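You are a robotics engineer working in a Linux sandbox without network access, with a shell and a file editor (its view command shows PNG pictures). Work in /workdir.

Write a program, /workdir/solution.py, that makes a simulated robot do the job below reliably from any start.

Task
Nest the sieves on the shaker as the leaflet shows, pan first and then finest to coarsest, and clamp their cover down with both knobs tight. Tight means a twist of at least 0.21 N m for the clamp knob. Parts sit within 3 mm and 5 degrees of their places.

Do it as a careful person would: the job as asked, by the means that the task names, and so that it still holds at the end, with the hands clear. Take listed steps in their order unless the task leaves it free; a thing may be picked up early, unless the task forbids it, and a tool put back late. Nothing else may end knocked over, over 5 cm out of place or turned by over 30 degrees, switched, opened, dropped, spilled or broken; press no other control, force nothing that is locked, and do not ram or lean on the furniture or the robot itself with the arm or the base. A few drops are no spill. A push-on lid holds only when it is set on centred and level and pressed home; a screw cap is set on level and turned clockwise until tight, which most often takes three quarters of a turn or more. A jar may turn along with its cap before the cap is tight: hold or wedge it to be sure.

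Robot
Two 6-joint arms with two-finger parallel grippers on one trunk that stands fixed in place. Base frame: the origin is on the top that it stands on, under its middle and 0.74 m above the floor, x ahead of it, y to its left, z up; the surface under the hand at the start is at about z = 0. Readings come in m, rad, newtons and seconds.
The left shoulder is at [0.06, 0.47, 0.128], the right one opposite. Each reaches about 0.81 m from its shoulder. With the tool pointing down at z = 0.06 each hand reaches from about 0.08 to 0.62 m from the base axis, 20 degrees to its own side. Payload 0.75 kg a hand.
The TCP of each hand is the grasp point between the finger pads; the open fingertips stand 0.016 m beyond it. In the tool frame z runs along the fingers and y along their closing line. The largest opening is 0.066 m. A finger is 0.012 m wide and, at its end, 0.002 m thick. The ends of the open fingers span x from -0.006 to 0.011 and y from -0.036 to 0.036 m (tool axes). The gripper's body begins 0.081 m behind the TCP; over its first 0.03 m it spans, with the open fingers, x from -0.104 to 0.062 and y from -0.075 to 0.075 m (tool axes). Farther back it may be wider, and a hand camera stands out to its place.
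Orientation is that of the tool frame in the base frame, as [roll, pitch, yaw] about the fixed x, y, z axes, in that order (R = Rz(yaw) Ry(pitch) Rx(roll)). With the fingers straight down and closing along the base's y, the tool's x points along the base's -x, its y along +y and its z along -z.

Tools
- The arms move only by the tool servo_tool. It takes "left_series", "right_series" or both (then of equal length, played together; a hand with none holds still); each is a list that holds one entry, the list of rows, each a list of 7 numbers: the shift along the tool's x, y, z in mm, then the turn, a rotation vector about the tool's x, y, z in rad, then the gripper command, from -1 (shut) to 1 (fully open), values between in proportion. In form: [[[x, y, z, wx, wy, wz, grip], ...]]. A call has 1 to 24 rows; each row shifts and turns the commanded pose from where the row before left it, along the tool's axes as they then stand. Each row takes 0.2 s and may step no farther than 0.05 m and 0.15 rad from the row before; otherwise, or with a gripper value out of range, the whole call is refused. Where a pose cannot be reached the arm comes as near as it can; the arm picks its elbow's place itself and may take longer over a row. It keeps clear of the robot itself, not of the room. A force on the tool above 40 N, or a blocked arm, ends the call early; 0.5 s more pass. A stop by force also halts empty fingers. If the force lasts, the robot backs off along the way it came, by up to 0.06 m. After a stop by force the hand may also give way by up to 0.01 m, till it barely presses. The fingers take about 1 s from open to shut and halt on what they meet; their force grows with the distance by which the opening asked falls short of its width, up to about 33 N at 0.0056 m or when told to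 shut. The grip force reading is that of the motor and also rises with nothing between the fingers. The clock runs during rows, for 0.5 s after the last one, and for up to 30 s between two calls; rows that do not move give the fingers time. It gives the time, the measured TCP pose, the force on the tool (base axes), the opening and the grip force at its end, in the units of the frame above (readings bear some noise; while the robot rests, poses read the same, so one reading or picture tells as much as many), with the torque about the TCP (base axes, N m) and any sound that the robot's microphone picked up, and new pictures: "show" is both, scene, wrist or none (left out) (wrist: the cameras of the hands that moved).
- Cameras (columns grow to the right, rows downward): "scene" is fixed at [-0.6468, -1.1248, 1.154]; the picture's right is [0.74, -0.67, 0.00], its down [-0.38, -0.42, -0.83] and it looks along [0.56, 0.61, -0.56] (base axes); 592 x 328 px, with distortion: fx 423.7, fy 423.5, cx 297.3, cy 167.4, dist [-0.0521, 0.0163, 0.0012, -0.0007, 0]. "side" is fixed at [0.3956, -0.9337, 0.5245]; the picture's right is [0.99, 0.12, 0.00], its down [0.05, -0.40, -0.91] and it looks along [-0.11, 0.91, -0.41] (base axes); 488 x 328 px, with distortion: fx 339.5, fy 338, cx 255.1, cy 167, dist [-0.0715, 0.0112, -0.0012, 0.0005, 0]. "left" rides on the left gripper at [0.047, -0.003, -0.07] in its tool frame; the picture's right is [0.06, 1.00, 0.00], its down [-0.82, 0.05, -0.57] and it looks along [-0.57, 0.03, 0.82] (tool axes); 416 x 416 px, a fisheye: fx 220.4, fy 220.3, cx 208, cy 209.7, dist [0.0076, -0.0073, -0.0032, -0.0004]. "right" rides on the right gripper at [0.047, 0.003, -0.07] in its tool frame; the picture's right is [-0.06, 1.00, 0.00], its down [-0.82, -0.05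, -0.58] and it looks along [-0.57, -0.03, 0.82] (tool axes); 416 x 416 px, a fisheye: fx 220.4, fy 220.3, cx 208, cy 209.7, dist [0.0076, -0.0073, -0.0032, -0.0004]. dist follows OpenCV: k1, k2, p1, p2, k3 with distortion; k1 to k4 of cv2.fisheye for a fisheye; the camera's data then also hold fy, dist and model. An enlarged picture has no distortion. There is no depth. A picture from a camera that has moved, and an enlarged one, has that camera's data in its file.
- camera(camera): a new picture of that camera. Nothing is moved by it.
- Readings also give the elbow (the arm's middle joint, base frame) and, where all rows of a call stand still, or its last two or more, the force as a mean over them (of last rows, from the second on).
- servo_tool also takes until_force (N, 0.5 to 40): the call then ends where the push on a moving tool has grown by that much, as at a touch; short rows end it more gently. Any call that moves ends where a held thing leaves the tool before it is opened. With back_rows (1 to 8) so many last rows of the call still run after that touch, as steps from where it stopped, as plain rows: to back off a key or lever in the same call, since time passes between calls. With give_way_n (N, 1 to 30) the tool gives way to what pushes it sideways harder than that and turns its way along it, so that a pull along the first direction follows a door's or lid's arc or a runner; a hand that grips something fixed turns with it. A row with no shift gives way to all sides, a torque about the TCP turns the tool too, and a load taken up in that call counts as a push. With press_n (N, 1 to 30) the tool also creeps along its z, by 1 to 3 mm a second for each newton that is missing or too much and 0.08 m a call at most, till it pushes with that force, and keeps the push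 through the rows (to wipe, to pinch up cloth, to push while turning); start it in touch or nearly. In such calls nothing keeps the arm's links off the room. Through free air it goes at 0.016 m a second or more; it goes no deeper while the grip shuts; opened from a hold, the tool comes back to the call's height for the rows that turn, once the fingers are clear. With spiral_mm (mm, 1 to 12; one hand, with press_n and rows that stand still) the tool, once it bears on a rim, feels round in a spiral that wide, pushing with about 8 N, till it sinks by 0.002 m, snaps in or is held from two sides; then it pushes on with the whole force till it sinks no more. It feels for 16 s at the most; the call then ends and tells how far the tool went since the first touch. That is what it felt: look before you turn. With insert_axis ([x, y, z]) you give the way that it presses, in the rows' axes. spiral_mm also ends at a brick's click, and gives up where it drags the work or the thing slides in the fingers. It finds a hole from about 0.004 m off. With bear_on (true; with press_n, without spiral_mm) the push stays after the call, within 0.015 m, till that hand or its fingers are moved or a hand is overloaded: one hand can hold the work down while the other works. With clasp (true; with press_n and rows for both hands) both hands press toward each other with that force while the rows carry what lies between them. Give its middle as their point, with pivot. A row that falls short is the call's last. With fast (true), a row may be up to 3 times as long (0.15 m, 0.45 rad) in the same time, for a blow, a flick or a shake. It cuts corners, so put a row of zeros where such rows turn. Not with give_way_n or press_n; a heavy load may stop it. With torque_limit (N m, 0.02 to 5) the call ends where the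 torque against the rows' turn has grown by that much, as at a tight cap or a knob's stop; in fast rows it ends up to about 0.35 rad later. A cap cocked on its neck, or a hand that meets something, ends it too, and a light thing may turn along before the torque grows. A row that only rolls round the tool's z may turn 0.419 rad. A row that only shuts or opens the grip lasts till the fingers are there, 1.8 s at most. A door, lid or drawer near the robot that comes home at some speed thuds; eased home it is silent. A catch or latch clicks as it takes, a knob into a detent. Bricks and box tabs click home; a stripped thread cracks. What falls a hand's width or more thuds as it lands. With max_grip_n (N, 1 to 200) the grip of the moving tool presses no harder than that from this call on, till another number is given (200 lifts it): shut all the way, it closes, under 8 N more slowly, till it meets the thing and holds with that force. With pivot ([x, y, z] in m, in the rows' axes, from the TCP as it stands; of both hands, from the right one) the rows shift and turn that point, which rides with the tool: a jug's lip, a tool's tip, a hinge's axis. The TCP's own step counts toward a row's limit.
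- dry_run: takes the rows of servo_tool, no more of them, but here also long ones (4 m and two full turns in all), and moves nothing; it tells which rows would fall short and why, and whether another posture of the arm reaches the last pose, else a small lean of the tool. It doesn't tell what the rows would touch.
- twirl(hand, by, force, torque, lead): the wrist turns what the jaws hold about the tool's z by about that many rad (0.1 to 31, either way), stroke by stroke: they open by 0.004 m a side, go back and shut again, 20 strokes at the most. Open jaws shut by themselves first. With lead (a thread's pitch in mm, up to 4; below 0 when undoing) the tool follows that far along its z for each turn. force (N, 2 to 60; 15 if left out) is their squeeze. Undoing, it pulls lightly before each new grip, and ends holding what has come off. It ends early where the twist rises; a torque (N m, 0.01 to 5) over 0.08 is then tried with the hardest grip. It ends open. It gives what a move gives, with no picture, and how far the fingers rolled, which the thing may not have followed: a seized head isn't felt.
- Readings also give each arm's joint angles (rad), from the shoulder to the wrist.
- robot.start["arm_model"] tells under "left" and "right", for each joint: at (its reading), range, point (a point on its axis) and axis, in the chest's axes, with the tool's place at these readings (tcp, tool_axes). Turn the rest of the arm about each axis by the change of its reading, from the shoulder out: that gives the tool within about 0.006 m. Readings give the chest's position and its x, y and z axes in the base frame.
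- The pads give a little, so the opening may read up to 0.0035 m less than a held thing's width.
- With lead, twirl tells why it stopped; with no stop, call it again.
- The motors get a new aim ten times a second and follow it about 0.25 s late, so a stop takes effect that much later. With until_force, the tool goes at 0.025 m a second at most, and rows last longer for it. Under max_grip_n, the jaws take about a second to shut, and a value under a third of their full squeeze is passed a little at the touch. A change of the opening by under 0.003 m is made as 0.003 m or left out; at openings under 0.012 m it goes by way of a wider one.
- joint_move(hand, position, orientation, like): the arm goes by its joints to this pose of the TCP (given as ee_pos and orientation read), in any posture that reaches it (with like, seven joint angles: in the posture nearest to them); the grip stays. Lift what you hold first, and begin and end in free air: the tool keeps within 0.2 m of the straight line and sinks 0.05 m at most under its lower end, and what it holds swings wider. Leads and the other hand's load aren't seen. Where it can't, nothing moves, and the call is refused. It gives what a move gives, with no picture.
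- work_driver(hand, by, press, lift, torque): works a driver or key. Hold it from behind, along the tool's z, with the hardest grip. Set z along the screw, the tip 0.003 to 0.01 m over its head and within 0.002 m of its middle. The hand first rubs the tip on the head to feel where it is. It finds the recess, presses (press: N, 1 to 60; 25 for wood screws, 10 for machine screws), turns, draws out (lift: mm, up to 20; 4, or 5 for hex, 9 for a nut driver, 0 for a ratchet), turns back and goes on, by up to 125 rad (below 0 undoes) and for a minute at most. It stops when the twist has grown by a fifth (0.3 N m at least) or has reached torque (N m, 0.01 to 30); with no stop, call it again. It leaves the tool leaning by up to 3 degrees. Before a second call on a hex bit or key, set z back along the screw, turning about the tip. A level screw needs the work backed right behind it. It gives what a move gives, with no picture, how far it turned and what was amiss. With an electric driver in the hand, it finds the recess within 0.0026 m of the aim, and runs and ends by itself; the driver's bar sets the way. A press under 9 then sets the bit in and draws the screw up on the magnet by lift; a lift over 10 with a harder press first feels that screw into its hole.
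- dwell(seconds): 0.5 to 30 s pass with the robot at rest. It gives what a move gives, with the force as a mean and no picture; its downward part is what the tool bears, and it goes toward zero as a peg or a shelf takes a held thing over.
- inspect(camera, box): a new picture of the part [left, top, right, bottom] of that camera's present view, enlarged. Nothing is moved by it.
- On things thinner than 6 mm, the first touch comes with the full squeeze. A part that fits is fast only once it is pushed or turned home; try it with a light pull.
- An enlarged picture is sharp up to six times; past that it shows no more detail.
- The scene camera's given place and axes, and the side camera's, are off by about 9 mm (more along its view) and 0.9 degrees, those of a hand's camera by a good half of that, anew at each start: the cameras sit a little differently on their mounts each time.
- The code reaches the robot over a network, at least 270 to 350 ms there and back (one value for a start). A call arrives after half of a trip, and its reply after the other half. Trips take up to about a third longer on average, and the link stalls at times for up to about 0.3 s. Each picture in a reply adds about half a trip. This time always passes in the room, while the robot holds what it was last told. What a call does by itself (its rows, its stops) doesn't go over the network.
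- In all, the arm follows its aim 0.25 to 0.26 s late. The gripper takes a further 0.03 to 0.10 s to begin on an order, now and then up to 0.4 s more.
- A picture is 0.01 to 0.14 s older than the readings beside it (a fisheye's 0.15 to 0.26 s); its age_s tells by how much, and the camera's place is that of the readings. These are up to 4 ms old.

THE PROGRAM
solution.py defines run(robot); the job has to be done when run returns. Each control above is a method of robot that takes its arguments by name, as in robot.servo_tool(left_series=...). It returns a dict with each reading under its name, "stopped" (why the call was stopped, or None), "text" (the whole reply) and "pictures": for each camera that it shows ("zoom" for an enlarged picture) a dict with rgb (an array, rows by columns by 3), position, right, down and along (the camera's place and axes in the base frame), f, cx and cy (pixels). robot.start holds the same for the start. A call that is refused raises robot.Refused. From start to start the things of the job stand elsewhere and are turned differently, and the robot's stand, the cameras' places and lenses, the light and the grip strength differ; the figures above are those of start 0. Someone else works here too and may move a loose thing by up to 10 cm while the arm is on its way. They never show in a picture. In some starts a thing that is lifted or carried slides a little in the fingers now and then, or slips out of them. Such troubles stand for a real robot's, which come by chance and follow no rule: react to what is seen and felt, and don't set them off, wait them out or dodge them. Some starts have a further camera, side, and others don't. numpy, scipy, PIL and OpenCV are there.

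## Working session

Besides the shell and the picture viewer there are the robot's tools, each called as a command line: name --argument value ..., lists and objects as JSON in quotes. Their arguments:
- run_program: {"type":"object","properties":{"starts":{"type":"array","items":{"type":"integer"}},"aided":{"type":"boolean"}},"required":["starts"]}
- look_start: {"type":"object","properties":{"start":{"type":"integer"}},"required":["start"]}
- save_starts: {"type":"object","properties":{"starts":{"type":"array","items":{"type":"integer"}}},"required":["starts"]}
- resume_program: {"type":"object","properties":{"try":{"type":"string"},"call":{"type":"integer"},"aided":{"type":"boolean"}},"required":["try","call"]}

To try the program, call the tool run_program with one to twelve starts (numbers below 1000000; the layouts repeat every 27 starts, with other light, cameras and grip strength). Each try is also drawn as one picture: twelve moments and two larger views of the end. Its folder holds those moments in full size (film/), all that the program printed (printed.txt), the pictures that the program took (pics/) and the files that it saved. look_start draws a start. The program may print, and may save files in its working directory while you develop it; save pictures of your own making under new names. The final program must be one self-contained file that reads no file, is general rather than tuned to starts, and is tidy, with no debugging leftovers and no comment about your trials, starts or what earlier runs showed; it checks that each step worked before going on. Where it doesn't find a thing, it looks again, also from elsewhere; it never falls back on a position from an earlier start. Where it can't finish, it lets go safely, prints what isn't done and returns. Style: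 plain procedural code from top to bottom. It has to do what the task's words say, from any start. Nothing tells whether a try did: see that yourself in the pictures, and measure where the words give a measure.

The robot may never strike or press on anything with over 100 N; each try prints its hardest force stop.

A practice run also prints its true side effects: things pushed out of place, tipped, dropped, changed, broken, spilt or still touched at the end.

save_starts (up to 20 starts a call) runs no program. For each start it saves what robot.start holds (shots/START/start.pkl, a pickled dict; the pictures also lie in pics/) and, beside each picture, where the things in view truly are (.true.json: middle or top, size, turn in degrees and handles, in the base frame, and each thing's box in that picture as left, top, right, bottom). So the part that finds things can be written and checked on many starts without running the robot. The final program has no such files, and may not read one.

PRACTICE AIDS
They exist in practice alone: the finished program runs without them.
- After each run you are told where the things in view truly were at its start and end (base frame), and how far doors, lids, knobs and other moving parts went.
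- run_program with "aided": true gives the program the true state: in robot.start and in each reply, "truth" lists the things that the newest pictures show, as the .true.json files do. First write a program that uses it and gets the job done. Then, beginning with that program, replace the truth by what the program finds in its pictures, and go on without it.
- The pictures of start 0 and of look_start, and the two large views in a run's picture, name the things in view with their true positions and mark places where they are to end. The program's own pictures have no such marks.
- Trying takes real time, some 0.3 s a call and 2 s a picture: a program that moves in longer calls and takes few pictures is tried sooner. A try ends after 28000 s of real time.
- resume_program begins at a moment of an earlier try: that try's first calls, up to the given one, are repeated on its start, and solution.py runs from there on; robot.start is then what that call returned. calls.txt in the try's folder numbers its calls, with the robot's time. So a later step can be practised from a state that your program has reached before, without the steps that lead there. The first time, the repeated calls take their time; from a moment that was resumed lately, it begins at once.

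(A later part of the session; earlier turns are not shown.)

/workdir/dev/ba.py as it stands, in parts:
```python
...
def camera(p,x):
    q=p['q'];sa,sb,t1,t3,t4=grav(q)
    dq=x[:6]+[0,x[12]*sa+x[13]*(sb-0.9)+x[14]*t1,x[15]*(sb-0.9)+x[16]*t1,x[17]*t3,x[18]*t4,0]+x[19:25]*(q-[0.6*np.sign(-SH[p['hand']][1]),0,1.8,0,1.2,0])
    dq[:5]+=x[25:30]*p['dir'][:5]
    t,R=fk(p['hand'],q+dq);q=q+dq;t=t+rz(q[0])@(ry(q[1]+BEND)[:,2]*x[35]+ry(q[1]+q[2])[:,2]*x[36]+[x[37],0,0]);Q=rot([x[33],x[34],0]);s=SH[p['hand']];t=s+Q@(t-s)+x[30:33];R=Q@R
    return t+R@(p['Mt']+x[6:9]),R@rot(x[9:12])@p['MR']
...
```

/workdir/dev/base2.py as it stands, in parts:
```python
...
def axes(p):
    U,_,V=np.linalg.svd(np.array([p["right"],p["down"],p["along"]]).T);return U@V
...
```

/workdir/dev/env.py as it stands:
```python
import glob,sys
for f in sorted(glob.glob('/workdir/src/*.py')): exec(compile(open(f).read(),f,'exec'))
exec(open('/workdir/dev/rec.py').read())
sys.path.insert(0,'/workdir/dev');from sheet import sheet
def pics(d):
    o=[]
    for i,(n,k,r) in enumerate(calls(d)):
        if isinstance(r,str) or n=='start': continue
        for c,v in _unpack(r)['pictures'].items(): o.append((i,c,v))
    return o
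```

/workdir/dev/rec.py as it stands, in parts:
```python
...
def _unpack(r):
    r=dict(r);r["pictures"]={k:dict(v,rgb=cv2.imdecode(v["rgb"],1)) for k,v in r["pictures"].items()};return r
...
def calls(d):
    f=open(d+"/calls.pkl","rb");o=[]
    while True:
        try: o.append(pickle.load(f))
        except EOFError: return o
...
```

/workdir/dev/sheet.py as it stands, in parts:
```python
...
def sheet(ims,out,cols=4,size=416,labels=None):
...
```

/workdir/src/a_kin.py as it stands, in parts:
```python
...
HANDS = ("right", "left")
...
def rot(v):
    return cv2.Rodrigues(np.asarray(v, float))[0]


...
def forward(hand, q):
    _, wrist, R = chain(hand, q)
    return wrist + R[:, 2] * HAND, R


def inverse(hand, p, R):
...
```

```bash
cd /workdir && cat dev/vis1.py && cat dev/ba.py
```

```text
HUES={"blue":(-0.6,0.8),"green":(-0.97,-0.25),"yellow":(0.15,-0.99),"orange":(0.65,-0.76),"red":(1.0,0.0),"bar":(-0.65,0.76)}
def feats(rgb,blur=0.6):
    f=cv2.GaussianBlur(rgb.astype(np.float32),(0,0),blur)/np.array([1.12,1,0.72],np.float32)
    F=np.dstack([f.mean(2),f[...,0]-f[...,1],f[...,2]-f[...,1]])
    return F/(cv2.GaussianBlur(F[...,0],(0,0),25)+20)[...,None]
def sample(img,u):
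    sh=u.shape[:-1];u=u.reshape(-1,2).astype(np.float32);n=len(u);m=-n%1000
    u=np.vstack([u,np.zeros((m,2),np.float32)]).reshape(-1,1000,2)
    v=cv2.remap(img,u,None,cv2.INTER_LINEAR,borderMode=cv2.BORDER_REPLICATE)
    return v.reshape(n+m,-1)[:n].reshape(sh+img.shape[2:])
def raster(outline):
    g=np.zeros((160,240),np.uint8);cv2.fillPoly(g,[np.int32(np.round(np.array(outline)*4*16))],1,shift=4)
    return cv2.erode(g,np.ones((3,3),np.uint8),borderType=cv2.BORDER_REPLICATE)>0
def hidden(solid,P,eye):
    d=eye-P;d/=np.linalg.norm(d,axis=1)[:,None]
    Q=(P[:,None]+d[:,None]*np.r_[np.arange(0.6,8,0.4),np.arange(8,110,1.2)][:,None]*1e-3)*4000
    r=np.hypot(Q[...,0],Q[...,1]).round().astype(int);z=Q[...,2].round().astype(int)
    ok=(r<240)&(z>=0)&(z<160)
    return (solid[np.clip(z,0,159),np.minimum(r,239)]&ok).any(1)
RI=47.6
CUP=raster([(0,0),(45.3,0),(46.5,2),(46.5,8),(51,8),(51,10),(50,11),(50,27),(51,28),(51,30),(RI,30),(RI,9),(0,9)])
LID=raster([(0,0),(45.3,0),(46.5,2),(46.5,5),(51,5),(51,9),(8,9),(8,27),(6,29),(0,29)])
KNOB=raster([(0,0),(8,0),(8,9),(14.5,9),(14.5,20),(13.5,21),(0,21)])
# r, z, kind(0 any, 1 colour, 2 dark), toward(dr,dz), rule
def ring(r,z,n):
    a=(np.arange(n)+0.5)*2*np.pi/n;e=np.c_[np.cos(a),np.sin(a),a*0]
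    return e*r*1e-3+[0,0,z*1e-3],e,np.c_[-e[:,1],e[:,0],a*0]
def edges(name,eye,n=60):
    """points, tangents, vectors toward the marked side, kinds"""
    out=[]
    def add(solid,r,z,kind,tw,rule=None,m=n):
        P,e,T=ring(r,z,m);v=eye-P;v/=np.linalg.norm(v,axis=1)[:,None];fac=(v*e).sum(1)
        keep=~hidden(solid,P,eye)
        if rule: keep&=rule(fac,v[:,2])
        S=e*tw[0]+[0,0,tw[1]]
        out.append((P[keep],T[keep],S[keep],np.full(keep.sum(),kind),np.tile([r,z],(keep.sum(),1))))
    if name in HUES and name!="bar":
        add(CUP,51,30,0,(1,0),lambda f,u:f<0.03)
        add(CUP,RI,29.6,1,(0,-1),lambda f,u:f<-0.1)
        add(CUP,RI,30,0,(1,0),lambda f,u:f>0.03)
        add(CUP,51,28,1,(0,-1),lambda f,u:(f>0.2)&(u>f))
        add(CUP,50,27,1,(0,-1),lambda f,u:(f>0.2)&(u<=f))
        add(CUP,50,11,1,(0,1),lambda f,u:f>0.2)
    elif name=="pan":
        add(CUP,51,30,0,(1,0),lambda f,u:f<0.03)
        add(CUP,RI,30,0,(1,0))
        add(CUP,51,8,0,(1,0),lambda f,u:f>0.1)
    elif name=="cover":
        add(LID,51,9,0,(1,0),lambda f,u:f<0.03)
        add(LID,51,5,0,(1,0),lambda f,u:f>0.03)
        add(LID,8,9,2,(-1,0),lambda f,u:f>0.1,n//4)
        add(LID,8,27,2,(-1,0),lambda f,u:f<-0.05,n//4)
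    elif name=="knob":
        add(KNOB,14.5,9,2,(-1,0),lambda f,u:f>0.05,n//2)
        add(KNOB,14.5,20,2,(-1,0),lambda f,u:f<-0.05,n//2)
    elif name=="bar":
        for z in (0,0.012):
            for nx,ny,L,W in ((1,0,0.018,0.096),(-1,0,0.018,0.096),(0,1,0.096,0.018),(0,-1,0.096,0.018)):
                N=np.array([nx,ny,0.]);T=np.array([-ny,nx,0.]);m=n//3 if L>0.05 else n//8
                P=N*W+np.outer((np.arange(m)+0.5)/m*2-1,T)*L*0.95+[0,0,z]
                if ((eye-P[0])@N>0)==(z==0): out.append((P,np.tile(T,(m,1)),np.tile(-N,(m,1)),np.full(m,1),np.tile([0,z],(m,1))))
    return [np.concatenate(a) for a in zip(*out)]
def prep(p):
    if "F" in p: return p
    p["F"]=feats(p["rgb"]);rgb=p["rgb"];H,W=rgb.shape[:2]
    bad=np.zeros((H,W),np.uint8)
    if p.get("model")=="fisheye":
        F=cv2.GaussianBlur(rgb,(0,0),1).astype(float);tab=np.median(F[30:150,90:330].max(2))
        dark=cv2.morphologyEx(((F.max(2)<tab*0.5)&(F.max(2)-F.min(2)<8+0.25*F.max(2))).astype(np.uint8),cv2.MORPH_OPEN,np.ones((5,5),np.uint8))
        dark[:140,60:356]=0
        n,lab=cv2.connectedComponents(dark)
        bad=np.isin(lab,[l for l in np.unique(np.r_[lab[-1],lab[0,:5],lab[0,-5:]]) if l]).astype(np.uint8)
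        bad=cv2.dilate(bad,np.ones((9,9),np.uint8))
    bad[:3]=bad[-3:]=1;bad[:,:3]=bad[:,-3:]=1
    p["bad"]=bad.astype(np.float32);return p
def chan(name,kind):
    C=np.zeros((len(kind),3));C[kind==2,0]=-1
    if name in HUES: C[kind==1,1:]=np.array(HUES[name])*1.5
    return C
def respond(G,C):
    """G[...,3] gradient along the normal"""
    un=np.sqrt((G*G).sum(-1));sg=np.maximum((G*C).sum(-1),0)
    return np.where(np.abs(C).sum(-1)>0,sg,un)
def image_edges(p,P,T,S):
    u=lens(p,P);t=lens(p,P+T*1e-4)-u;t/=np.linalg.norm(t,axis=1)[:,None]+1e-12
    n=np.c_[-t[:,1],t[:,0]];n*=np.where(((lens(p,P+S*1e-4)-u)*n).sum(1)<0,-1,1)[:,None]
    return u,n
def snap(p,u,n,C,w):
    s=np.arange(-np.ceil(2*w)-1,np.ceil(2*w)+1.1,0.5);t=np.c_[-n[:,1],n[:,0]]
    U=u[:,None]+n[:,None]*s[:,None];F=sum(sample(p["F"],U+t[:,None]*k) for k in(-1.2,0,1.2))/3
    R=respond(F[:,2:]-F[:,:-2],C[:,None]);s=s[1:-1]
    pk=(R[:,1:-1]>=R[:,:-2])&(R[:,1:-1]>R[:,2:])
    sc=pk*np.sqrt(R[:,1:-1])*np.exp(-0.5*(s[1:-1]/w)**2);j=sc.argmax(1)+1;i=np.arange(len(u))
    a,b,c=R[i,j-1],R[i,j],R[i,j+1];d=s[j]+0.5*np.clip(0.5*(a-c)/np.minimum(a-2*b+c,-1e-9),-0.5,0.5)
    wt=b**2/(b**2+0.03**2)*(sc.max(1)>0)*(sample(p["bad"],u)<0.01)
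    return d,wt
def gradmaps(p,sig):
    k=("G",sig)
    if k not in p:
        F=cv2.GaussianBlur(p["F"],(0,0),sig)*(1+sig)
        p[k]=np.dstack([cv2.Sobel(F,-1,1,0)/8,cv2.Sobel(F,-1,0,1)/8])*(1-p["bad"])[...,None]
    return p[k]
def score(p,U,n,C,sig):
    G=gradmaps(p,sig);H,W=G.shape[:2]
    g=G[np.clip(U[...,1]+0.5,0,H-1).astype(int),np.clip(U[...,0]+0.5,0,W-1).astype(int)]
    gn=g[...,:3]*n[...,:1]+g[...,3:]*n[...,1:];gt=g[...,3:]*n[...,:1]-g[...,:3]*n[...,1:]
    r=np.maximum(respond(gn,C)-np.sqrt((gt*gt).sum(-1)),0)
    return (r/(r+0.06)*np.where(np.abs(C).sum(-1)>0,1.5,0.7)).mean(-1)
exec(open('dev/cal.py').read())
# edge tables: r, z, kind, toward, rule
ANY,COL,DARK=0,1,2
SHAPE={
"sieve":[[51,30,ANY,(1,0),lambda f,u:f<0.03],[47.3,28.3,COL,(0,-1),lambda f,u:f<-0.05],[47.6,29,ANY,(1,0),lambda f,u:f>0.1],
  [51,28,COL,(0,-1),lambda f,u:(f>0.2)&(u>f)],[50,27,COL,(0,-1),lambda f,u:(f>0.2)&(u<=f)],[50,11,COL,(0,1),lambda f,u:f>0.2],[47.3,11,COL,(0,1),lambda f,u:f<-0.15],[51,8,ANY,(1,0),lambda f,u:f>0.2]],
"pan":[[51,30,ANY,(1,0),lambda f,u:f<0.03],[47.6,29,ANY,(1,0),lambda f,u:f>0.1],[48.5,30,ANY,(1,0),lambda f,u:f<-0.1],[51,8,ANY,(1,0),lambda f,u:f>0.1]],
"cover":[[51,9,ANY,(1,0),lambda f,u:f<0.0],[51,5,ANY,(1,0),lambda f,u:f>0.05],[8,9,DARK,(-1,0),lambda f,u:f>0.1],[8,27,DARK,(-1,0),lambda f,u:f<-0.05]],
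"knob":[[14.5,9,DARK,(-1,0),lambda f,u:f>0.05],[14.5,20,DARK,(-1,0),lambda f,u:f<-0.05]],
"shaker":[[53,73,ANY,(1,0),lambda f,u:f<0.0],[47.5,73,ANY,(1,0),lambda f,u:f>0.1],[47.5,73,ANY,(1,0),lambda f,u:f<-0.1],[53,73,ANY,(1,0),lambda f,u:f>0.1],[53,65,ANY,(1,0),lambda f,u:f>0.3],
   [65,65],[65,59],[95,65],[95,59],[80,0],[4,238]],
"bar":[[96,12],[96,0],[18,12],[18,0],[80,0],[5,12],[11,12]]}
SOLID={"sieve":raster([(0,0),(45.3,0),(46.5,2),(46.5,8),(51,8),(51,10),(50,11),(50,27),(51,28),(51,30),(48.5,30),(47.3,28.3),(47.3,9),(0,9)]),"cover":LID,"knob":KNOB,"shaker":None};SOLID["pan"]=SOLID["sieve"]
def fam(n): return "sieve" if n in HUES and n!="bar" else n
Z=np.array([0,0,1.])
def edges(name,eye,n):
    out=[];k=fam(name);tb=SHAPE[k]
    def put(P,T,S,kind,E,i,keep=None):
        m=len(P);a=[np.broadcast_to(v,(m,3)) for v in(P,T,S,E)]+[np.full(m,kind),np.full(m,i)]
        out.append([v if keep is None else v[keep] for v in a])
    for i,row in enumerate(tb):
        if len(row)<5: continue
        r,z,kind,tw,rule=row;P,e,T=ring(r,z,n if r>20 else n//2);v=eye-P;v/=np.linalg.norm(v,axis=1)[:,None]
        keep=rule((v*e).sum(1),v[:,2])
        if SOLID[k] is not None: keep&=~hidden(SOLID[k],P,eye)
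        put(P,T,e*tw[0]+Z*tw[1],kind,e,i,keep)
    if k in("bar","shaker"):
        b=0 if k=="bar" else 5
        for ax in(0,1):
            for sg in(1,-1):
                N=np.eye(3)[ax]*sg;T=np.cross(Z,N);L=tb[b+2-2*ax][0]*1e-3;m=max(4,int(n*L*4))
                near=eye@N>tb[b+2*ax][0]*1e-3
                for i in ([b+2*ax+near] if k=="bar" or not near else [b+2*ax+1]):
                    put(N*tb[i][0]*1e-3+Z*tb[i][1]*1e-3+np.outer((np.arange(m)+0.5)/m*2-1,T)*L*0.93,T,-N,COL if k=="bar" else ANY,N,i)
    if k=="bar":
        for sg,i in((1,5),(-1,5),(0,6)):
            P,e,T=ring(*tb[i],n//3);P=P+[sg*tb[4][0]*1e-3,0,0];keep=((eye-P)*e).sum(1)>0
            put(P,T,e,ANY,e,i,keep)
            if sg: put(P,T,e,ANY,np.array([sg,0,0.]),4,keep)
    if k=="shaker":
        for sg in(1,-1):
            c=np.array([0,sg*tb[9][0]*1e-3,0]);v=(eye-c)*[1,1,0];v/=np.linalg.norm(v);s=np.cross(Z,v);zs=np.linspace(0.075,0.23,n//3)
            for side in(1,-1): put(c+s*side*tb[10][0]*1e-3+np.outer(zs,Z),Z,s*side,ANY,np.array([0,sg,0.]),9)
            a=np.linspace(-0.7,0.7,4);e=(np.outer(np.cos(a),v)*(-1 if eye[2]>0.238 else 1)+np.outer(np.sin(a),s))
            put(c+e*0.0035+Z*tb[10][1]*1e-3,np.cross(Z,e),Z,ANY,Z*0,10)
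    return [np.concatenate(a) for a in zip(*out)]
def grav(q):
    a=q[1]+BEND;b=q[1]+q[2];F=ry(b);R=F@rz(q[3])@ry(q[4]);t=np.cross(R[:,2],[0,0,-1.])
    return np.sin(a),np.sin(b),t[1],t@F[:,2],t@(F@rz(q[3]))[:,1]
NP=38
def camera(p,x):
    q=p['q'];sa,sb,t1,t3,t4=grav(q)
    dq=x[:6]+[0,x[12]*sa+x[13]*(sb-0.9)+x[14]*t1,x[15]*(sb-0.9)+x[16]*t1,x[17]*t3,x[18]*t4,0]+x[19:25]*(q-[0.6*np.sign(-SH[p['hand']][1]),0,1.8,0,1.2,0])
    dq[:5]+=x[25:30]*p['dir'][:5]
    t,R=fk(p['hand'],q+dq);q=q+dq;t=t+rz(q[0])@(ry(q[1]+BEND)[:,2]*x[35]+ry(q[1]+q[2])[:,2]*x[36]+[x[37],0,0]);Q=rot([x[33],x[34],0]);s=SH[p['hand']];t=s+Q@(t-s)+x[30:33];R=Q@R
    return t+R@(p['Mt']+x[6:9]),R@rot(x[9:12])@p['MR']
def load(run,s,idx=None):
    rec=pickle.load(open(f'runs/{run}_start{s}/rec.pkl','rb'));prev=None;d=np.zeros(6)
    if idx: rec=[rec[i] for i in idx]
    for p in rec:
        h=p['hand'];_,p['Mt'],p['MR']=CAL[s,h];Rt=axes(p)@p['MR'].T;p['q']=ik(h,p['position']-Rt@p['Mt'],Rt);prep(p)
        if prev is not None and np.abs(p['q']-prev).max()>0.02: d=np.sign(p['q']-prev)
        p['dir']=d;prev=p['q']
        if p.get('model')!='fisheye':
            m=p['rgb'].max(2).astype(float);dark=cv2.morphologyEx(((m<np.median(m)*0.45)&(m-p['rgb'].min(2)<8+0.25*m)).astype(np.uint8),cv2.MORPH_OPEN,np.ones((9,9),np.uint8))
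            n,lab=cv2.connectedComponents(dark);b=np.isin(lab,[l for l in np.unique(np.r_[lab[-1],lab[:,0],lab[:,-1]]) if l]).astype(np.uint8)
            p['bad']=np.maximum(p['bad'],cv2.dilate(b,np.ones((9,9),np.uint8)))
    return rec
def measure(p,t,R,o,w,n=60):
    c=R.T@(o['p']+Z*0.02-t)
    if np.linalg.norm(c)>0.6 or c[2]<0: return None
    u=lens(p,c);m=p['f']*0.12/np.linalg.norm(c)
    if (u<-m).any() or (u>416+m).any(): return None
    P,T,S,E,kind,I=edges(o['name'],o['R'].T@(t-o['p']),n);P=P@o['R'].T+o['p'];M=o['R'].T@R;X=(P-t)@R
    u,nn=image_edges(p,X,T@M,S@M);d,wt=snap(p,u,nn,chan(o['name'],kind),w)
    g=np.stack([((lens(p,X+e*1e-5)-u)*nn).sum(1)/1e-5 for e in np.eye(3)],1)@R.T
    return dict(P=P,u=u,n=nn,d=d,wt=wt*(X[:,2]>0.01),g=g,E=E@o['R'].T,I=I)
KEYS=[(k,i) for k in SHAPE for i in range(len(SHAPE[k]))]
def adjust(rec,objs,X,ws,sig,shape=0,zoom=True,tr=None):
    no=len(objs);N=2*NP+3*no+2*len(KEYS)
    for w in ws:
        H=np.zeros((N,N));b=np.zeros(N);L=[]
        for p in rec:
            fish=p.get('model')=='fisheye'
            if not fish and not zoom: continue
            a=NP*(p['hand']=='left');x=X[p['hand']];t,R=camera(p,x);A=[]
            for e in np.eye(NP): t1,R1=camera(p,x+e*1e-6);A.append(np.r_[t1-t,rvec(R1@R.T)]/1e-6)
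            A=np.array(A).T;ww=w if fish else max(w*p['f']/220*0.7,1.2);Lp=[]
            for k,o in enumerate(objs):
                m=measure(p,t,R,o,ww)
                if m is None: continue
                J6=-np.c_[m['g'],np.cross(m['P']-t,m['g'])];J=np.zeros((len(J6),N));J[:,a:a+NP]=J6@A
                j=2*NP+3*k;J[:,j:j+2]=m['g'][:,:2]
                if o['name'] in('bar','shaker'): J[:,j+2]=np.cross(m['P']-o['p'],m['g'])[:,2]
                j=2*NP+3*no+2*(KEYS.index((fam(o['name']),0))+m['I']);r=np.arange(len(J));J[r,j]=(m['g']*m['E']).sum(1);J[r,j+1]=m['g'][:,2]
                W=m['wt']/(1+(m['d']/ww)**2)**2*(0.3 if fish else 0.3*min(1,(600/p['f'])));H+=J.T@(J*W[:,None]);b+=J.T@(W*m['d']);m.update(W=W,J6=J6,o=o,p=p);Lp.append(m)
            L.append((p,Lp))
        S=np.r_[sig,sig,[0.02,0.02,0.2]*no,[max(shape,1e-8)]*(2*len(KEYS))]
        S[2*NP+3*no:2*NP+3*no+2]=1e-8
        b[:2*NP]-=np.r_[X['right'],X['left']]/S[:2*NP]**2
        for k,t in enumerate(tr or []): j=2*NP+3*k;S[j:j+2]=0.0004;b[j:j+2]+=(t[1]-objs[k]['p'])[:2]/0.0004**2
        dx=np.linalg.solve(H+np.diag(1/S**2),b);X['right']=X['right']+dx[:NP];X['left']=X['left']+dx[NP:2*NP]
        for k,o in enumerate(objs): j=2*NP+3*k;o['p']=o['p']+[dx[j],dx[j+1],0];o['R']=rz(dx[j+2])@o['R']
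        for j,(k,i) in enumerate(KEYS): SHAPE[k][i][0]+=dx[2*NP+3*no+2*j]*1e3;SHAPE[k][i][1]+=dx[2*NP+3*no+2*j+1]*1e3
    return L
def report(L,X,objs,tr=None):
    e=[]
    for p,Lp in L:
        if not Lp or p.get('model')!='fisheye': continue
        J,W,d=[np.concatenate([m[k] for m in Lp]) for k in('J6','W','d')]
        dx=np.linalg.solve(J.T@(J*W[:,None])+np.diag([1e4]*3+[1e3]*3),J.T@(W*d));e.append(np.sqrt((W*(J@dx)**2).sum()/(W.sum()+1e-9)))
    print('pose px',np.round(np.mean(e),3),np.round(np.max(e),2))
    for h,x in X.items(): print(h,'off',np.degrees(x[:6]).round(2),'mount',(x[6:9]*1000).round(1),np.degrees(x[9:12]).round(2),'grav',np.degrees(x[12:19]).round(2),'gain',x[19:25].round(3),'back',np.degrees(x[25:30]).round(2),'base',(x[30:33]*1e3).round(1),np.degrees(x[33:35]).round(2),'len',(x[35:]*1e3).round(1))
    if tr: print('obj err',[tuple(((o['p']-t[1])[:2]*1e3).round(1).tolist()) for o,t in zip(objs,tr)],objs[-1]['p'],np.degrees(rvec(objs[-1]['R'])[2]))
def show(L,idx,out='v/a.png',cols=3,size=554):
    ims=[]
    for i in idx:
        p,Lp=L[i];im=cv2.resize(p['rgb'],None,fx=2,fy=2,interpolation=cv2.INTER_CUBIC).copy()
        for m in Lp:
            for u,wt in zip(m['u'],m['W']/max(1e-9,m['W'].max())): cv2.circle(im,tuple(np.int32(np.clip((u*2+0.5)*16,-1e6,1e6))),20,(0,255,255) if wt>0.25 else (255,0,255),-1,cv2.LINE_AA,4)
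        ims.append(im)
    sheet(ims,out,cols,size,idx)
SIG0=np.r_[[.05]*6,[.005]*3,[.008]*3,[1e-7]*26]
```

```bash
cd /workdir && cat dev/base2.py && cat dev/t15.py && ls runs shots | head -100
```

```text
import numpy as np, pickle, os, sys, time, cv2
from scipy.spatial.transform import Rotation as Rot
np.set_printoptions(precision=4, suppress=True, linewidth=200)
LOG=open("log.txt","a") if os.path.exists(".link") else sys.stdout
def log(*a):
    print(*a,file=LOG,flush=True)
def rot(v): return cv2.Rodrigues(np.asarray(v,float))[0]
def rvec(R): return Rot.from_matrix(R).as_rotvec()
def rz(a): c,s=np.cos(a),np.sin(a);return np.array([[c,-s,0],[s,c,0],[0,0,1.]])
def ry(a): c,s=np.cos(a),np.sin(a);return np.array([[c,0,s],[0,1.,0],[-s,0,c]])
def wrap(a): return (a+np.pi)%(2*np.pi)-np.pi
def pose(r,h):
    return np.array(r[h+"_ee_pos"]), Rot.from_euler("xyz", r[h+"_orientation"]).as_matrix()
def down(yaw=0.0,tilt=0.0): return rz(yaw)@ry(np.pi-tilt)
SH={"left":np.array([0.06,0.47,0.128]),"right":np.array([0.06,-0.47,0.128])}
SG={"left":np.array([-1,1,1,-1,1,-1.]),"right":np.ones(6)}
L1,L2,L3,BEND=0.30585,0.3,0.1997,0.19596
LO=np.array([-3.05,-1.815,0.3,-3.05,0.25,-3.05]);HI=np.array([3.05,1.22,3.1,3.05,2.199,3.05])
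def fk(h,q):
    A=rz(q[0]);E=SH[h]+A@ry(q[1]+BEND)[:,2]*L1;F=A@ry(q[1]+q[2]);W=E+F[:,2]*L2
    R=F@rz(q[3])@ry(q[4])@rz(q[5]);return W+R[:,2]*L3,R
def ik(h,p,R):
    W=p-R[:,2]*L3-SH[h];r=np.hypot(W[0],W[1]);d2=r*r+W[2]**2
    c=(d2-L1**2-L2**2)/(2*L1*L2)
    if abs(c)>1: return None
    e=np.arccos(c);q0=np.arctan2(W[1],W[0]);a=np.arctan2(r,W[2])-np.arctan2(L2*np.sin(e),L1+L2*c)
    M=(rz(q0)@ry(a+e)).T@R
    return np.array([q0,a-BEND,e+BEND,np.arctan2(M[1,2],M[0,2]),np.arccos(np.clip(M[2,2],-1,1)),np.arctan2(M[2,1],-M[2,0])])
def okq(q,m=0.05): return q is not None and (q>LO+m).all() and (q<HI-m).all()
def joints(r,h): return np.array(r[h+"_joint angles"])[[0,1,3,4,5,6]]*SG[h]
class Bot:
    def __init__(s,robot):
        s.robot=robot;s.r=robot.start;s.cmd={h:pose(s.r,h) for h in SH};s.grip={"left":1,"right":1};s.rec=[]
    def path(s,h,poses,**k):
        p0,R0=s.cmd[h];rows=[]
        for p1,R1 in poses:
            rows.append([*(R0.T@(p1-p0)*1000).tolist(),*rvec(R0.T@R1).tolist(),s.grip[h]]);p0,R0=p1,R1
        for i in range(0,len(rows),24):
            s.r=s.robot.servo_tool(**{h+"_series":[rows[i:i+24]]},**k)
            bad=[v for a,v in s.r.items() if "out of reach" in a]
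            if s.r["stopped"] or bad: log("STOP",s.r["stopped"],bad); s.cmd[h]=pose(s.r,h); return False
        s.cmd[h]=(p0,R0);return True
    def line(s,a,b,step=0.03,astep=0.12):
        w=rvec(b[1]@a[1].T);n=max(1,int(np.ceil(max(np.linalg.norm(b[0]-a[0])/step,np.linalg.norm(w)/astep))))
        return [(a[0]+(b[0]-a[0])*i/n,rot(w*i/n)@a[1]) for i in range(1,n+1)]
    def go(s,h,p,R,step=0.03,**k):
        return s.path(h,s.line(s.cmd[h],(np.array(p,float),R),step),**k)
    def jline(s,h,q0,q1):
        n=1
        while True:
            P=[fk(h,q0+(q1-q0)*i/n) for i in range(n+1)]
            if all(np.linalg.norm(a[0]-b[0])<0.045 and np.linalg.norm(rvec(a[1].T@b[1]))<0.14 for a,b in zip(P,P[1:])): return P[1:]
            n+=1
    def jgo(s,h,p,R,**k):
        q1=ik(h,np.array(p,float),R)
        if not okq(q1): log("unreachable",h,p,q1);return False
        return s.path(h,s.jline(h,ik(h,*s.cmd[h]),q1),**k)
    def setgrip(s,h,g,**k):
        s.grip[h]=g;return s.path(h,[s.cmd[h]],**k)
    def keep(s,tag,r,cam,h):
        p=dict(r["pictures"][cam]);p["tag"]=tag;p["read"]={k:v for k,v in s.r.items() if k not in("pictures","text")};p["truth"]=r.get("truth");p["hand"]=h;p["cmd"]=s.cmd.get(h);s.rec.append(p)
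        pickle.dump(s.rec,open("rec.pkl","wb"));return p
    def pic(s,cam,tag=""):
        return s.keep(tag,s.robot.camera(camera=cam),cam,cam)
    def zoom(s,cam,box,tag=""):
        return s.keep(tag,s.robot.inspect(camera=cam,box=[int(b) for b in box]),"zoom",cam)
def lens(p,c):
    if p.get("model")=="fisheye":
        r=np.hypot(c[...,0],c[...,1]);th=np.arctan2(r,c[...,2]);k=p["dist"];t2=th*th
        xy=c[...,:2]*(th*(1+t2*(k[0]+t2*(k[1]+t2*(k[2]+t2*k[3]))))/np.maximum(r,1e-12))[...,None]
    else:
        xy=c[...,:2]/c[...,2:]
        if p.get("model")=="radial":
            k=p["dist"];r2=(xy**2).sum(-1);x,y=xy[...,0],xy[...,1];g=1+k[0]*r2+k[1]*r2**2+k[4]*r2**3
            xy=np.stack([x*g+2*k[2]*x*y+k[3]*(r2+2*x*x),y*g+k[2]*(r2+2*y*y)+2*k[3]*x*y],-1)
    return xy*[p["f"],p.get("fy",p["f"])]+[p["cx"],p["cy"]]
def axes(p):
    U,_,V=np.linalg.svd(np.array([p["right"],p["down"],p["along"]]).T);return U@V
def project(p,X): return lens(p,(np.atleast_2d(X)-p["position"])@axes(p))
exec(open('dev/ba.py').read())
import copy
rec=load('009',0);tr=truth(0);X0,objs0,sh=pickle.load(open('v/x1.pkl','rb'))
for k in sh:
    for r,v in zip(SHAPE[k],sh[k]): r[:2]=v
SHAPE['shaker'][0][:2]=54,73;SHAPE['shaker'][1][:2]=47,73;SHAPE['shaker'][2][:2]=47,73;SHAPE['shaker'][3][:2]=54,73
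def zres(X,objs):
    E=[]
    for p in rec:
        if p['tag'] not in('z1','z2','z3','z4','z5','z6','z7'): continue
        o=dict(objs[int(p['tag'][1:])]);t,R=camera(p,X[p['hand']]);p0=o['p'].copy()
        for w in(3,2,1.5,1.5):
            m=measure(p,t,R,o,w,120)
            if m is None: break
            W=m['wt']/(1+(m['d']/w)**2)**2;J=m['g'];o['p']=o['p']+np.linalg.solve(J.T@(J*W[:,None])+np.eye(3)*1e5,J.T@(W*m['d']))
        else:
            v=(p0-t)/np.linalg.norm(p0-t);e=(o['p']-p0)*1e3;E.append((np.linalg.norm(e-v*(e@v)),e@v))
    E=np.array(E);print('  lateral mm',E[:,0].round(1),'rms',np.sqrt((E[:,0]**2).mean()).round(2),'depth',E[:,1].mean().round(2),E[:,1].std().round(2))
for nm,sl in(('offsets',[]),('grav',[slice(12,19)]),('back',[slice(25,30)]),('all',[slice(12,30),slice(33,38)])):
    sig=SIG0.copy();X={h:x*(sig>1e-6) for h,x in X0.items()};objs=copy.deepcopy(objs0)
    for s in sl: sig[s]=0.01
    L=adjust(rec,objs,X,(2,1.5,1.5,1,1,1,1,1),sig);print(nm);report(L,X,objs,tr);zres(X,objs)
runs:
003_start1
004_start0
005_start0
006_start0
007_start0
007_start1
007_start2
008_start0
009_start0
010_start0
011_start0
011_start1
012_start0
012_start1
012_start10
012_start11
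012_start2
012_start3
012_start4
012_start5
012_start6
012_start7
012_start8
012_start9

shots:
0
1
10
11
12
13
14
15
16
17
18
19
2
20
21
22
23
24
25
26
3
4
5
6
7
8
9
```

View /workdir/start0/pics/000_scene.png

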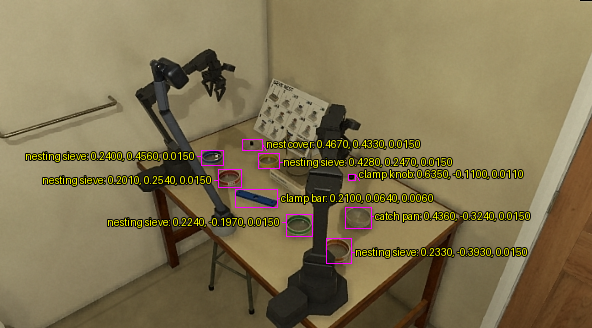

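```bash
cd /workdir && cat dev/sheet.py dev/cal.py && cat > dev/t20.py <<'E'
exec(open('dev/env.py').read())
P=pics('runs/012_start4')
sheet([p['rgb'] for i,c,p in P[:16]],'v/a.png',4,416,[f'{i} {c}' for i,c,p in P[:16]])
print({k:v for k,v in P[0][2].items() if k!='rgb'})
print({k:v for k,v in P[-1][2].items() if k!='rgb'})
E
python dev/t20.py
```

```text
import sys,pickle,cv2,numpy as np
def sheet(ims,out,cols=4,size=416,labels=None):
    t=[]
    for k,i in enumerate(ims):
        s=size/max(i.shape[:2]);i=cv2.resize(i,None,fx=s,fy=s,interpolation=cv2.INTER_CUBIC if s>1 else cv2.INTER_AREA)
        c=np.zeros((size,size,3),np.uint8);c[:i.shape[0],:i.shape[1]]=i[:size,:size]
        if labels: cv2.putText(c,str(labels[k]),(3,14),0,0.5,(255,255,0),1)
        t.append(c)
    while len(t)%cols: t.append(np.zeros_like(t[0]))
    cv2.imwrite(out,np.vstack([np.hstack(t[i:i+cols]) for i in range(0,len(t),cols)])[...,::-1])
if __name__=="__main__":
    rec=pickle.load(open(sys.argv[1]+"/rec.pkl","rb"))
    idx=eval(sys.argv[2]) if len(sys.argv)>2 else range(len(rec))
    sheet([rec[i]["rgb"] for i in idx],"v/a.png",int(sys.argv[3]) if len(sys.argv)>3 else 4,int(sys.argv[4]) if len(sys.argv)>4 else 416,[f"{i} {rec[i]['tag']}" for i in idx])
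exec(open('dev/base2.py').read());exec(open('dev/vis1.py').read())
sys.path.insert(0,'dev');from sheet import sheet
CAL=pickle.load(open('v/cal.pkl','rb'))
def campose(p,s):
    h=p['hand'];x,Mt,MR=CAL[s,h];Rt=axes(p)@MR.T;q=ik(h,p['position']-Rt@Mt,Rt)
    pp,R=fk(h,q+x[:6]);return R@rot(x[9:12])@MR,pp+R@(Mt+x[6:9])
def proj(p,s,X):
    R,t=campose(p,s);return lens(p,(np.atleast_2d(X)-t)@R)
def grid(im,k=2,step=20):
    im=cv2.resize(im,None,fx=k,fy=k,interpolation=cv2.INTER_CUBIC).copy()
    for a in range(0,416,step):
        c=int((a+0.5)*k-0.5)
        cv2.line(im,(c,0),(c,6),(0,255,255),1);cv2.line(im,(0,c),(6,c),(0,255,255),1)
        if a%40==0: cv2.putText(im,str(a),(c+2,16),0,0.4,(0,255,255));cv2.putText(im,str(a),(8,c+4),0,0.4,(0,255,255))
    return im
def tri(obs,s,x0=(0.42,0,0.1)):
    from scipy.optimize import least_squares
    r=least_squares(lambda X:np.concatenate([proj(p,s,X)[0]-u for p,u in obs]),x0);return r.x,r.fun
names=['pan','blue','green','yellow','orange','red','cover','bar','knob','knob']
def overlay(p,s,objs,k=2):
    R,t=campose(p,s);im=cv2.resize(p['rgb'],None,fx=k,fy=k,interpolation=cv2.INTER_CUBIC).copy()
    for nm,c,yaw in objs:
        Q=rz(yaw);P=edges(nm,Q.T@(t-c),60)[0]@Q.T+c;cc=(P-t)@R
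        for u in lens(p,cc[cc[:,2]>0.02]): cv2.circle(im,tuple(np.int32(np.clip(((u+0.5)*k-0.5)*16,-1e6,1e6))),14,(0,255,255),-1,cv2.LINE_AA,4)
    return im
def truth(s):
    return [(n,np.array([*t['centre'][:2],0.]),np.radians(t['yaw'])) for n,t in zip(names,pickle.load(open(f'runs/007_start{s}/rec.pkl','rb'))[0]['truth'])]
{'position': array([ 0.2645, -0.49  ,  0.2433]), 'right': array([-0.5648,  0.7698,  0.2973]), 'down': array([0.5357, 0.068 , 0.8417]), 'along': array([ 0.6278,  0.6347, -0.4507]), 'f': 220.4, 'cx': 208.0, 'cy': 209.7, 'fy': 220.3, 'dist': array([ 0.0076, -0.0073, -0.0032, -0.0004]), 'model': 'fisheye', 'age_s': 0.213}
{'position': array([ 0.4145, -0.5086,  0.9983]), 'right': array([0.9962, 0.0865, 0.    ]), 'down': array([ 0.0731, -0.8419, -0.5347]), 'along': array([-0.0463,  0.5327, -0.845 ]), 'f': 269.6, 'cx': 297.3, 'cy': 167.4, 'fy': 269.5, 'dist': array([-0.0521,  0.0163,  0.0012, -0.0007,  0.    ]), 'model': 'radial', 'age_s': 0.051}
```

View /workdir/v/a.png

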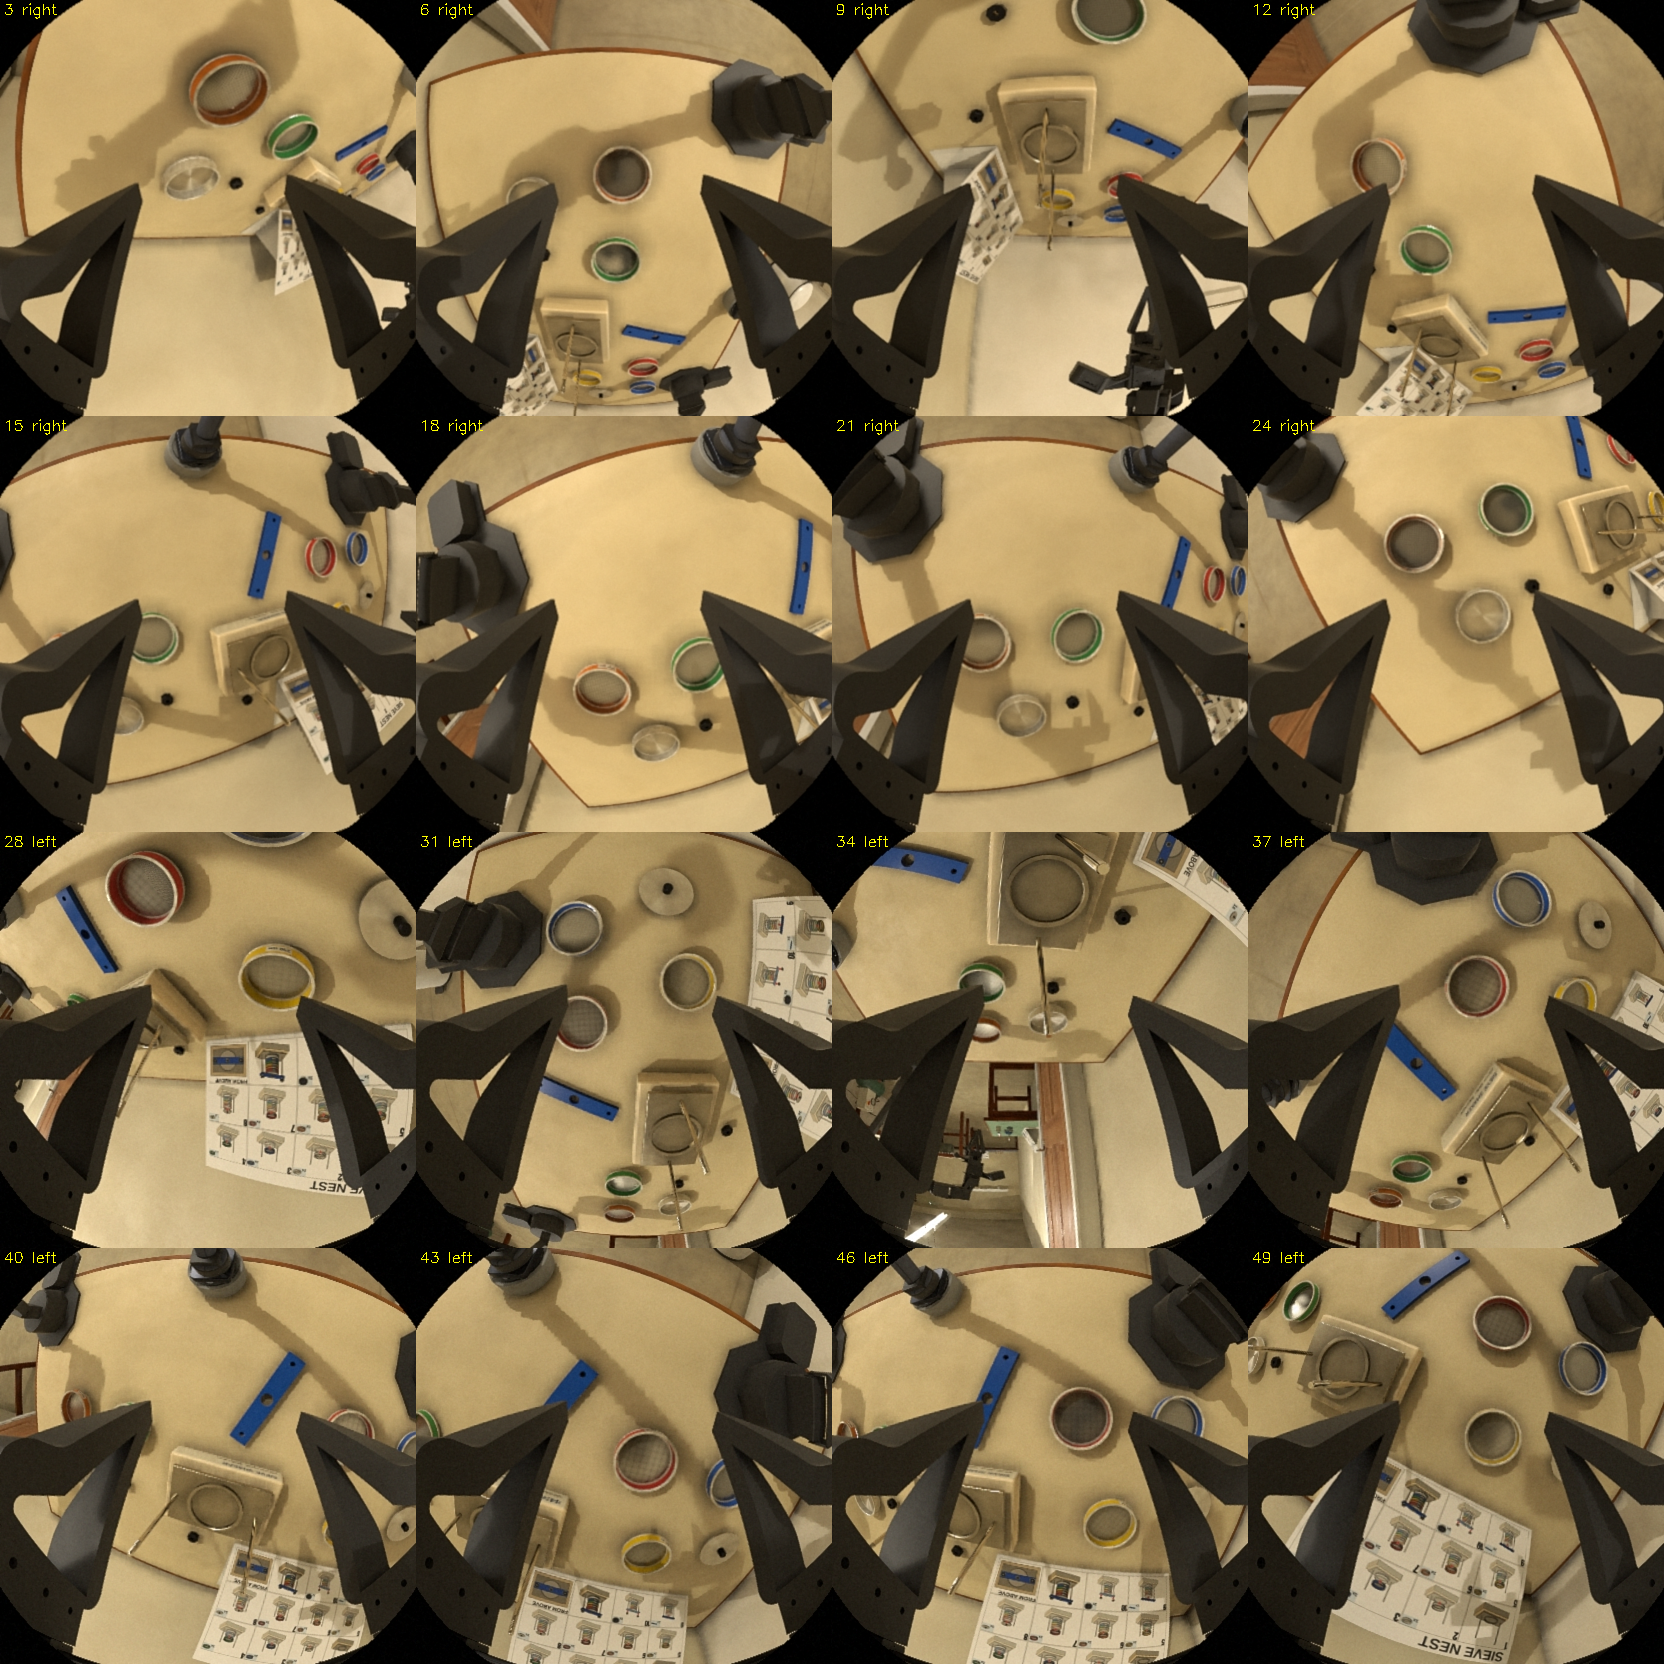

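```bash
cd /workdir && cat > src/b_pic.py <<'E'
# ---------------------------------------------------------------- pictures

HUE = {"blue": (-0.6, 0.8), "green": (-0.97, -0.25), "yellow": (0.15, -0.99), "orange": (0.65, -0.76),
       "red": (1.0, 0.0), "bar": (-0.65, 0.76)}


def camera_axes(picture):
    U, _, V = np.linalg.svd(np.array([picture["right"], picture["down"], picture["along"]]).T)
    return U @ V


def read_pose(reply, hand):
    turn = Rotation.from_euler("xyz", reply[hand + "_orientation"])
    return np.array(reply[hand + "_ee_pos"]), turn.as_matrix()


def camera_mount(start, hand):
    """The given place and axes of a hand's camera in its tool frame."""
    p, R = read_pose(start, hand)
    picture = start["pictures"][hand]
    return R.T @ (picture["position"] - p), R.T @ camera_axes(picture)


def make_view(hand, mount, picture):
    """A picture together with the joint readings at which it was taken."""
    R = camera_axes(picture) @ mount[1].T
    return dict(picture, hand=hand, mount=mount, wide=picture.get("model") == "fisheye",
                q=inverse(hand, picture["position"] - R @ mount[0], R))


def eye(view, errors):
    """True place and axes of a view's camera. errors: six joint offsets, mount shift, mount turn."""
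    p, R = forward(view["hand"], view["q"] + errors[:6])
    return p + R @ (view["mount"][0] + errors[6:9]), R @ rot(errors[9:]) @ view["mount"][1]


def lens(view, c):
    """Pixels of points given in the camera's axes."""
    if view["wide"]:
        r = np.hypot(c[..., 0], c[..., 1]) + 1e-12
        a = np.arctan2(r, c[..., 2])
        xy = c[..., :2] * (a * np.polyval([*view["dist"][::-1], 1], np.minimum(a * a, 1.7)) / r)[..., None]
    else:
        xy = c[..., :2] / np.maximum(c[..., 2:], 1e-3)
    return xy * [view["f"], view.get("fy", view["f"])] + [view["cx"], view["cy"]]


def sample(image, pixels):
    """Image values at pixels given as an array of rows by columns by 2; zero outside."""
    return cv2.remap(image, np.clip(pixels, -9, 9999).astype(np.float32), None, cv2.INTER_LINEAR)


def table_tint(views):
    """The colour of the table top, which fills most of these views."""
    rgb = np.concatenate([v["rgb"][30:160:3, 90:330:3].reshape(-1, 3) for v in views]).astype(np.float32) + 1
    rgb = rgb[rgb.mean(1) > 0.7 * np.median(rgb.mean(1))]
    return np.median(rgb / rgb.mean(1, keepdims=True), 0)


def develop(view, tint):
    """Add brightness and two colour channels, and a mask of what the dark robot does not cover."""
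    rgb = cv2.GaussianBlur(view["rgb"].astype(np.float32), (0, 0), 0.6) / tint
    grey = rgb.mean(2)
    level = np.percentile(grey, 75)
    scale = 0.7 * cv2.GaussianBlur(grey, (0, 0), 25) + 0.4 * level + 3
    view["F"] = np.dstack([grey, rgb[..., 0] - rgb[..., 1], rgb[..., 2] - rgb[..., 1]]) / scale[..., None]
    dark = (cv2.GaussianBlur(rgb, (0, 0), 1).max(2) < 0.45 * level) & (np.ptp(rgb, axis=2) < 0.2 * level)
    dark = cv2.morphologyEx(dark.astype(np.uint8), cv2.MORPH_OPEN, np.ones((5, 5), np.uint8))
    labels = cv2.connectedComponents(dark)[1]
    border = np.concatenate([labels[0], labels[-1], labels[:, 0], labels[:, -1]])
    robot = np.isin(labels, border[border > 0]).astype(np.uint8)
    robot[[0, -1]] = robot[:, [0, -1]] = 1
    view["open"] = 1 - cv2.dilate(robot, np.ones((7, 7), np.uint8)).astype(np.float32)
    return view


E
cat >> dev/env.py <<'E'
TRUE=['pan','blue','green','yellow','orange','red','cover','bar','knob1','knob2']
def survey_views(d,n=16):
    C=calls(d);st=_unpack(C[0][2]);M={h:camera_mount(st,h) for h in HANDS}
    V=[make_view(c,M[c],p) for i,c,p in pics(d) if c in HANDS][:n]
    for h in HANDS:
        t=table_tint([v for v in V if v['hand']==h])
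        for v in V:
            if v['hand']==h: develop(v,t);v['tint']=t
    return V
def truth(d):
    out={}
    for n,k,r in calls(d):
        if isinstance(r,str): continue
        t=r.get('truth')
        if t and len(t)>=10 and 'pan' in t[0]['name'] and 'knob' in t[9]['name']: out={a:(np.array(b['centre']),b['yaw']) for a,b in zip(TRUE,t)}
    return out
E
cat > dev/t21.py <<'E'
exec(open('dev/env.py').read())
ims=[];lab=[]
for s in range(12):
    V=survey_views(f'runs/012_start{s}')
    print(s,V[0]['tint'],V[8]['tint'],len(truth(f'runs/012_start{s}')))
    v=V[7 if s%2 else 15]
    F=v['F'];g=F[...,0];im=np.dstack([g+F[...,1]*2/3-F[...,2]/3,g-F[...,1]/3-F[...,2]/3,g+F[...,2]*2/3-F[...,1]/3])*170
    im[v['open']<0.5]=im[v['open']<0.5]*0.5+[100,0,100]
    ims.append(np.clip(im,0,255).astype(np.uint8));lab.append(s)
sheet(ims,'v/a.png',4,416,lab)
E
python dev/t21.py
```

```text
0 [1.2026 1.0746 0.722 ] [1.2265 1.0702 0.7023] 10
1 [1.2679 1.0438 0.6867] [1.25   1.0525 0.6955] 10
2 [1.1712 1.0686 0.7593] [1.1812 1.0705 0.7464] 10
3 [1.2102 1.0719 0.7174] [1.2333 1.0631 0.7031] 10
4 [1.2451 1.0539 0.7   ] [1.2353 1.0577 0.7059] 10
5 [1.257  1.0564 0.6855] [1.2574 1.0485 0.6923] 10
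6 [1.1739 1.0909 0.7343] [1.2462 1.0576 0.6944] 10
7 [1.2121 1.0665 0.7213] [1.2385 1.0605 0.7003] 10
8 [1.226  1.0714 0.7018] [1.2385 1.0671 0.6929] 10
9 [1.2494 1.0579 0.6912] [1.2424 1.0672 0.6888] 10
10 [1.2343 1.0542 0.7117] [1.2141 1.0395 0.7466] 10
11 [1.2225 1.0714 0.705 ] [1.255  1.0645 0.6792] 10
```

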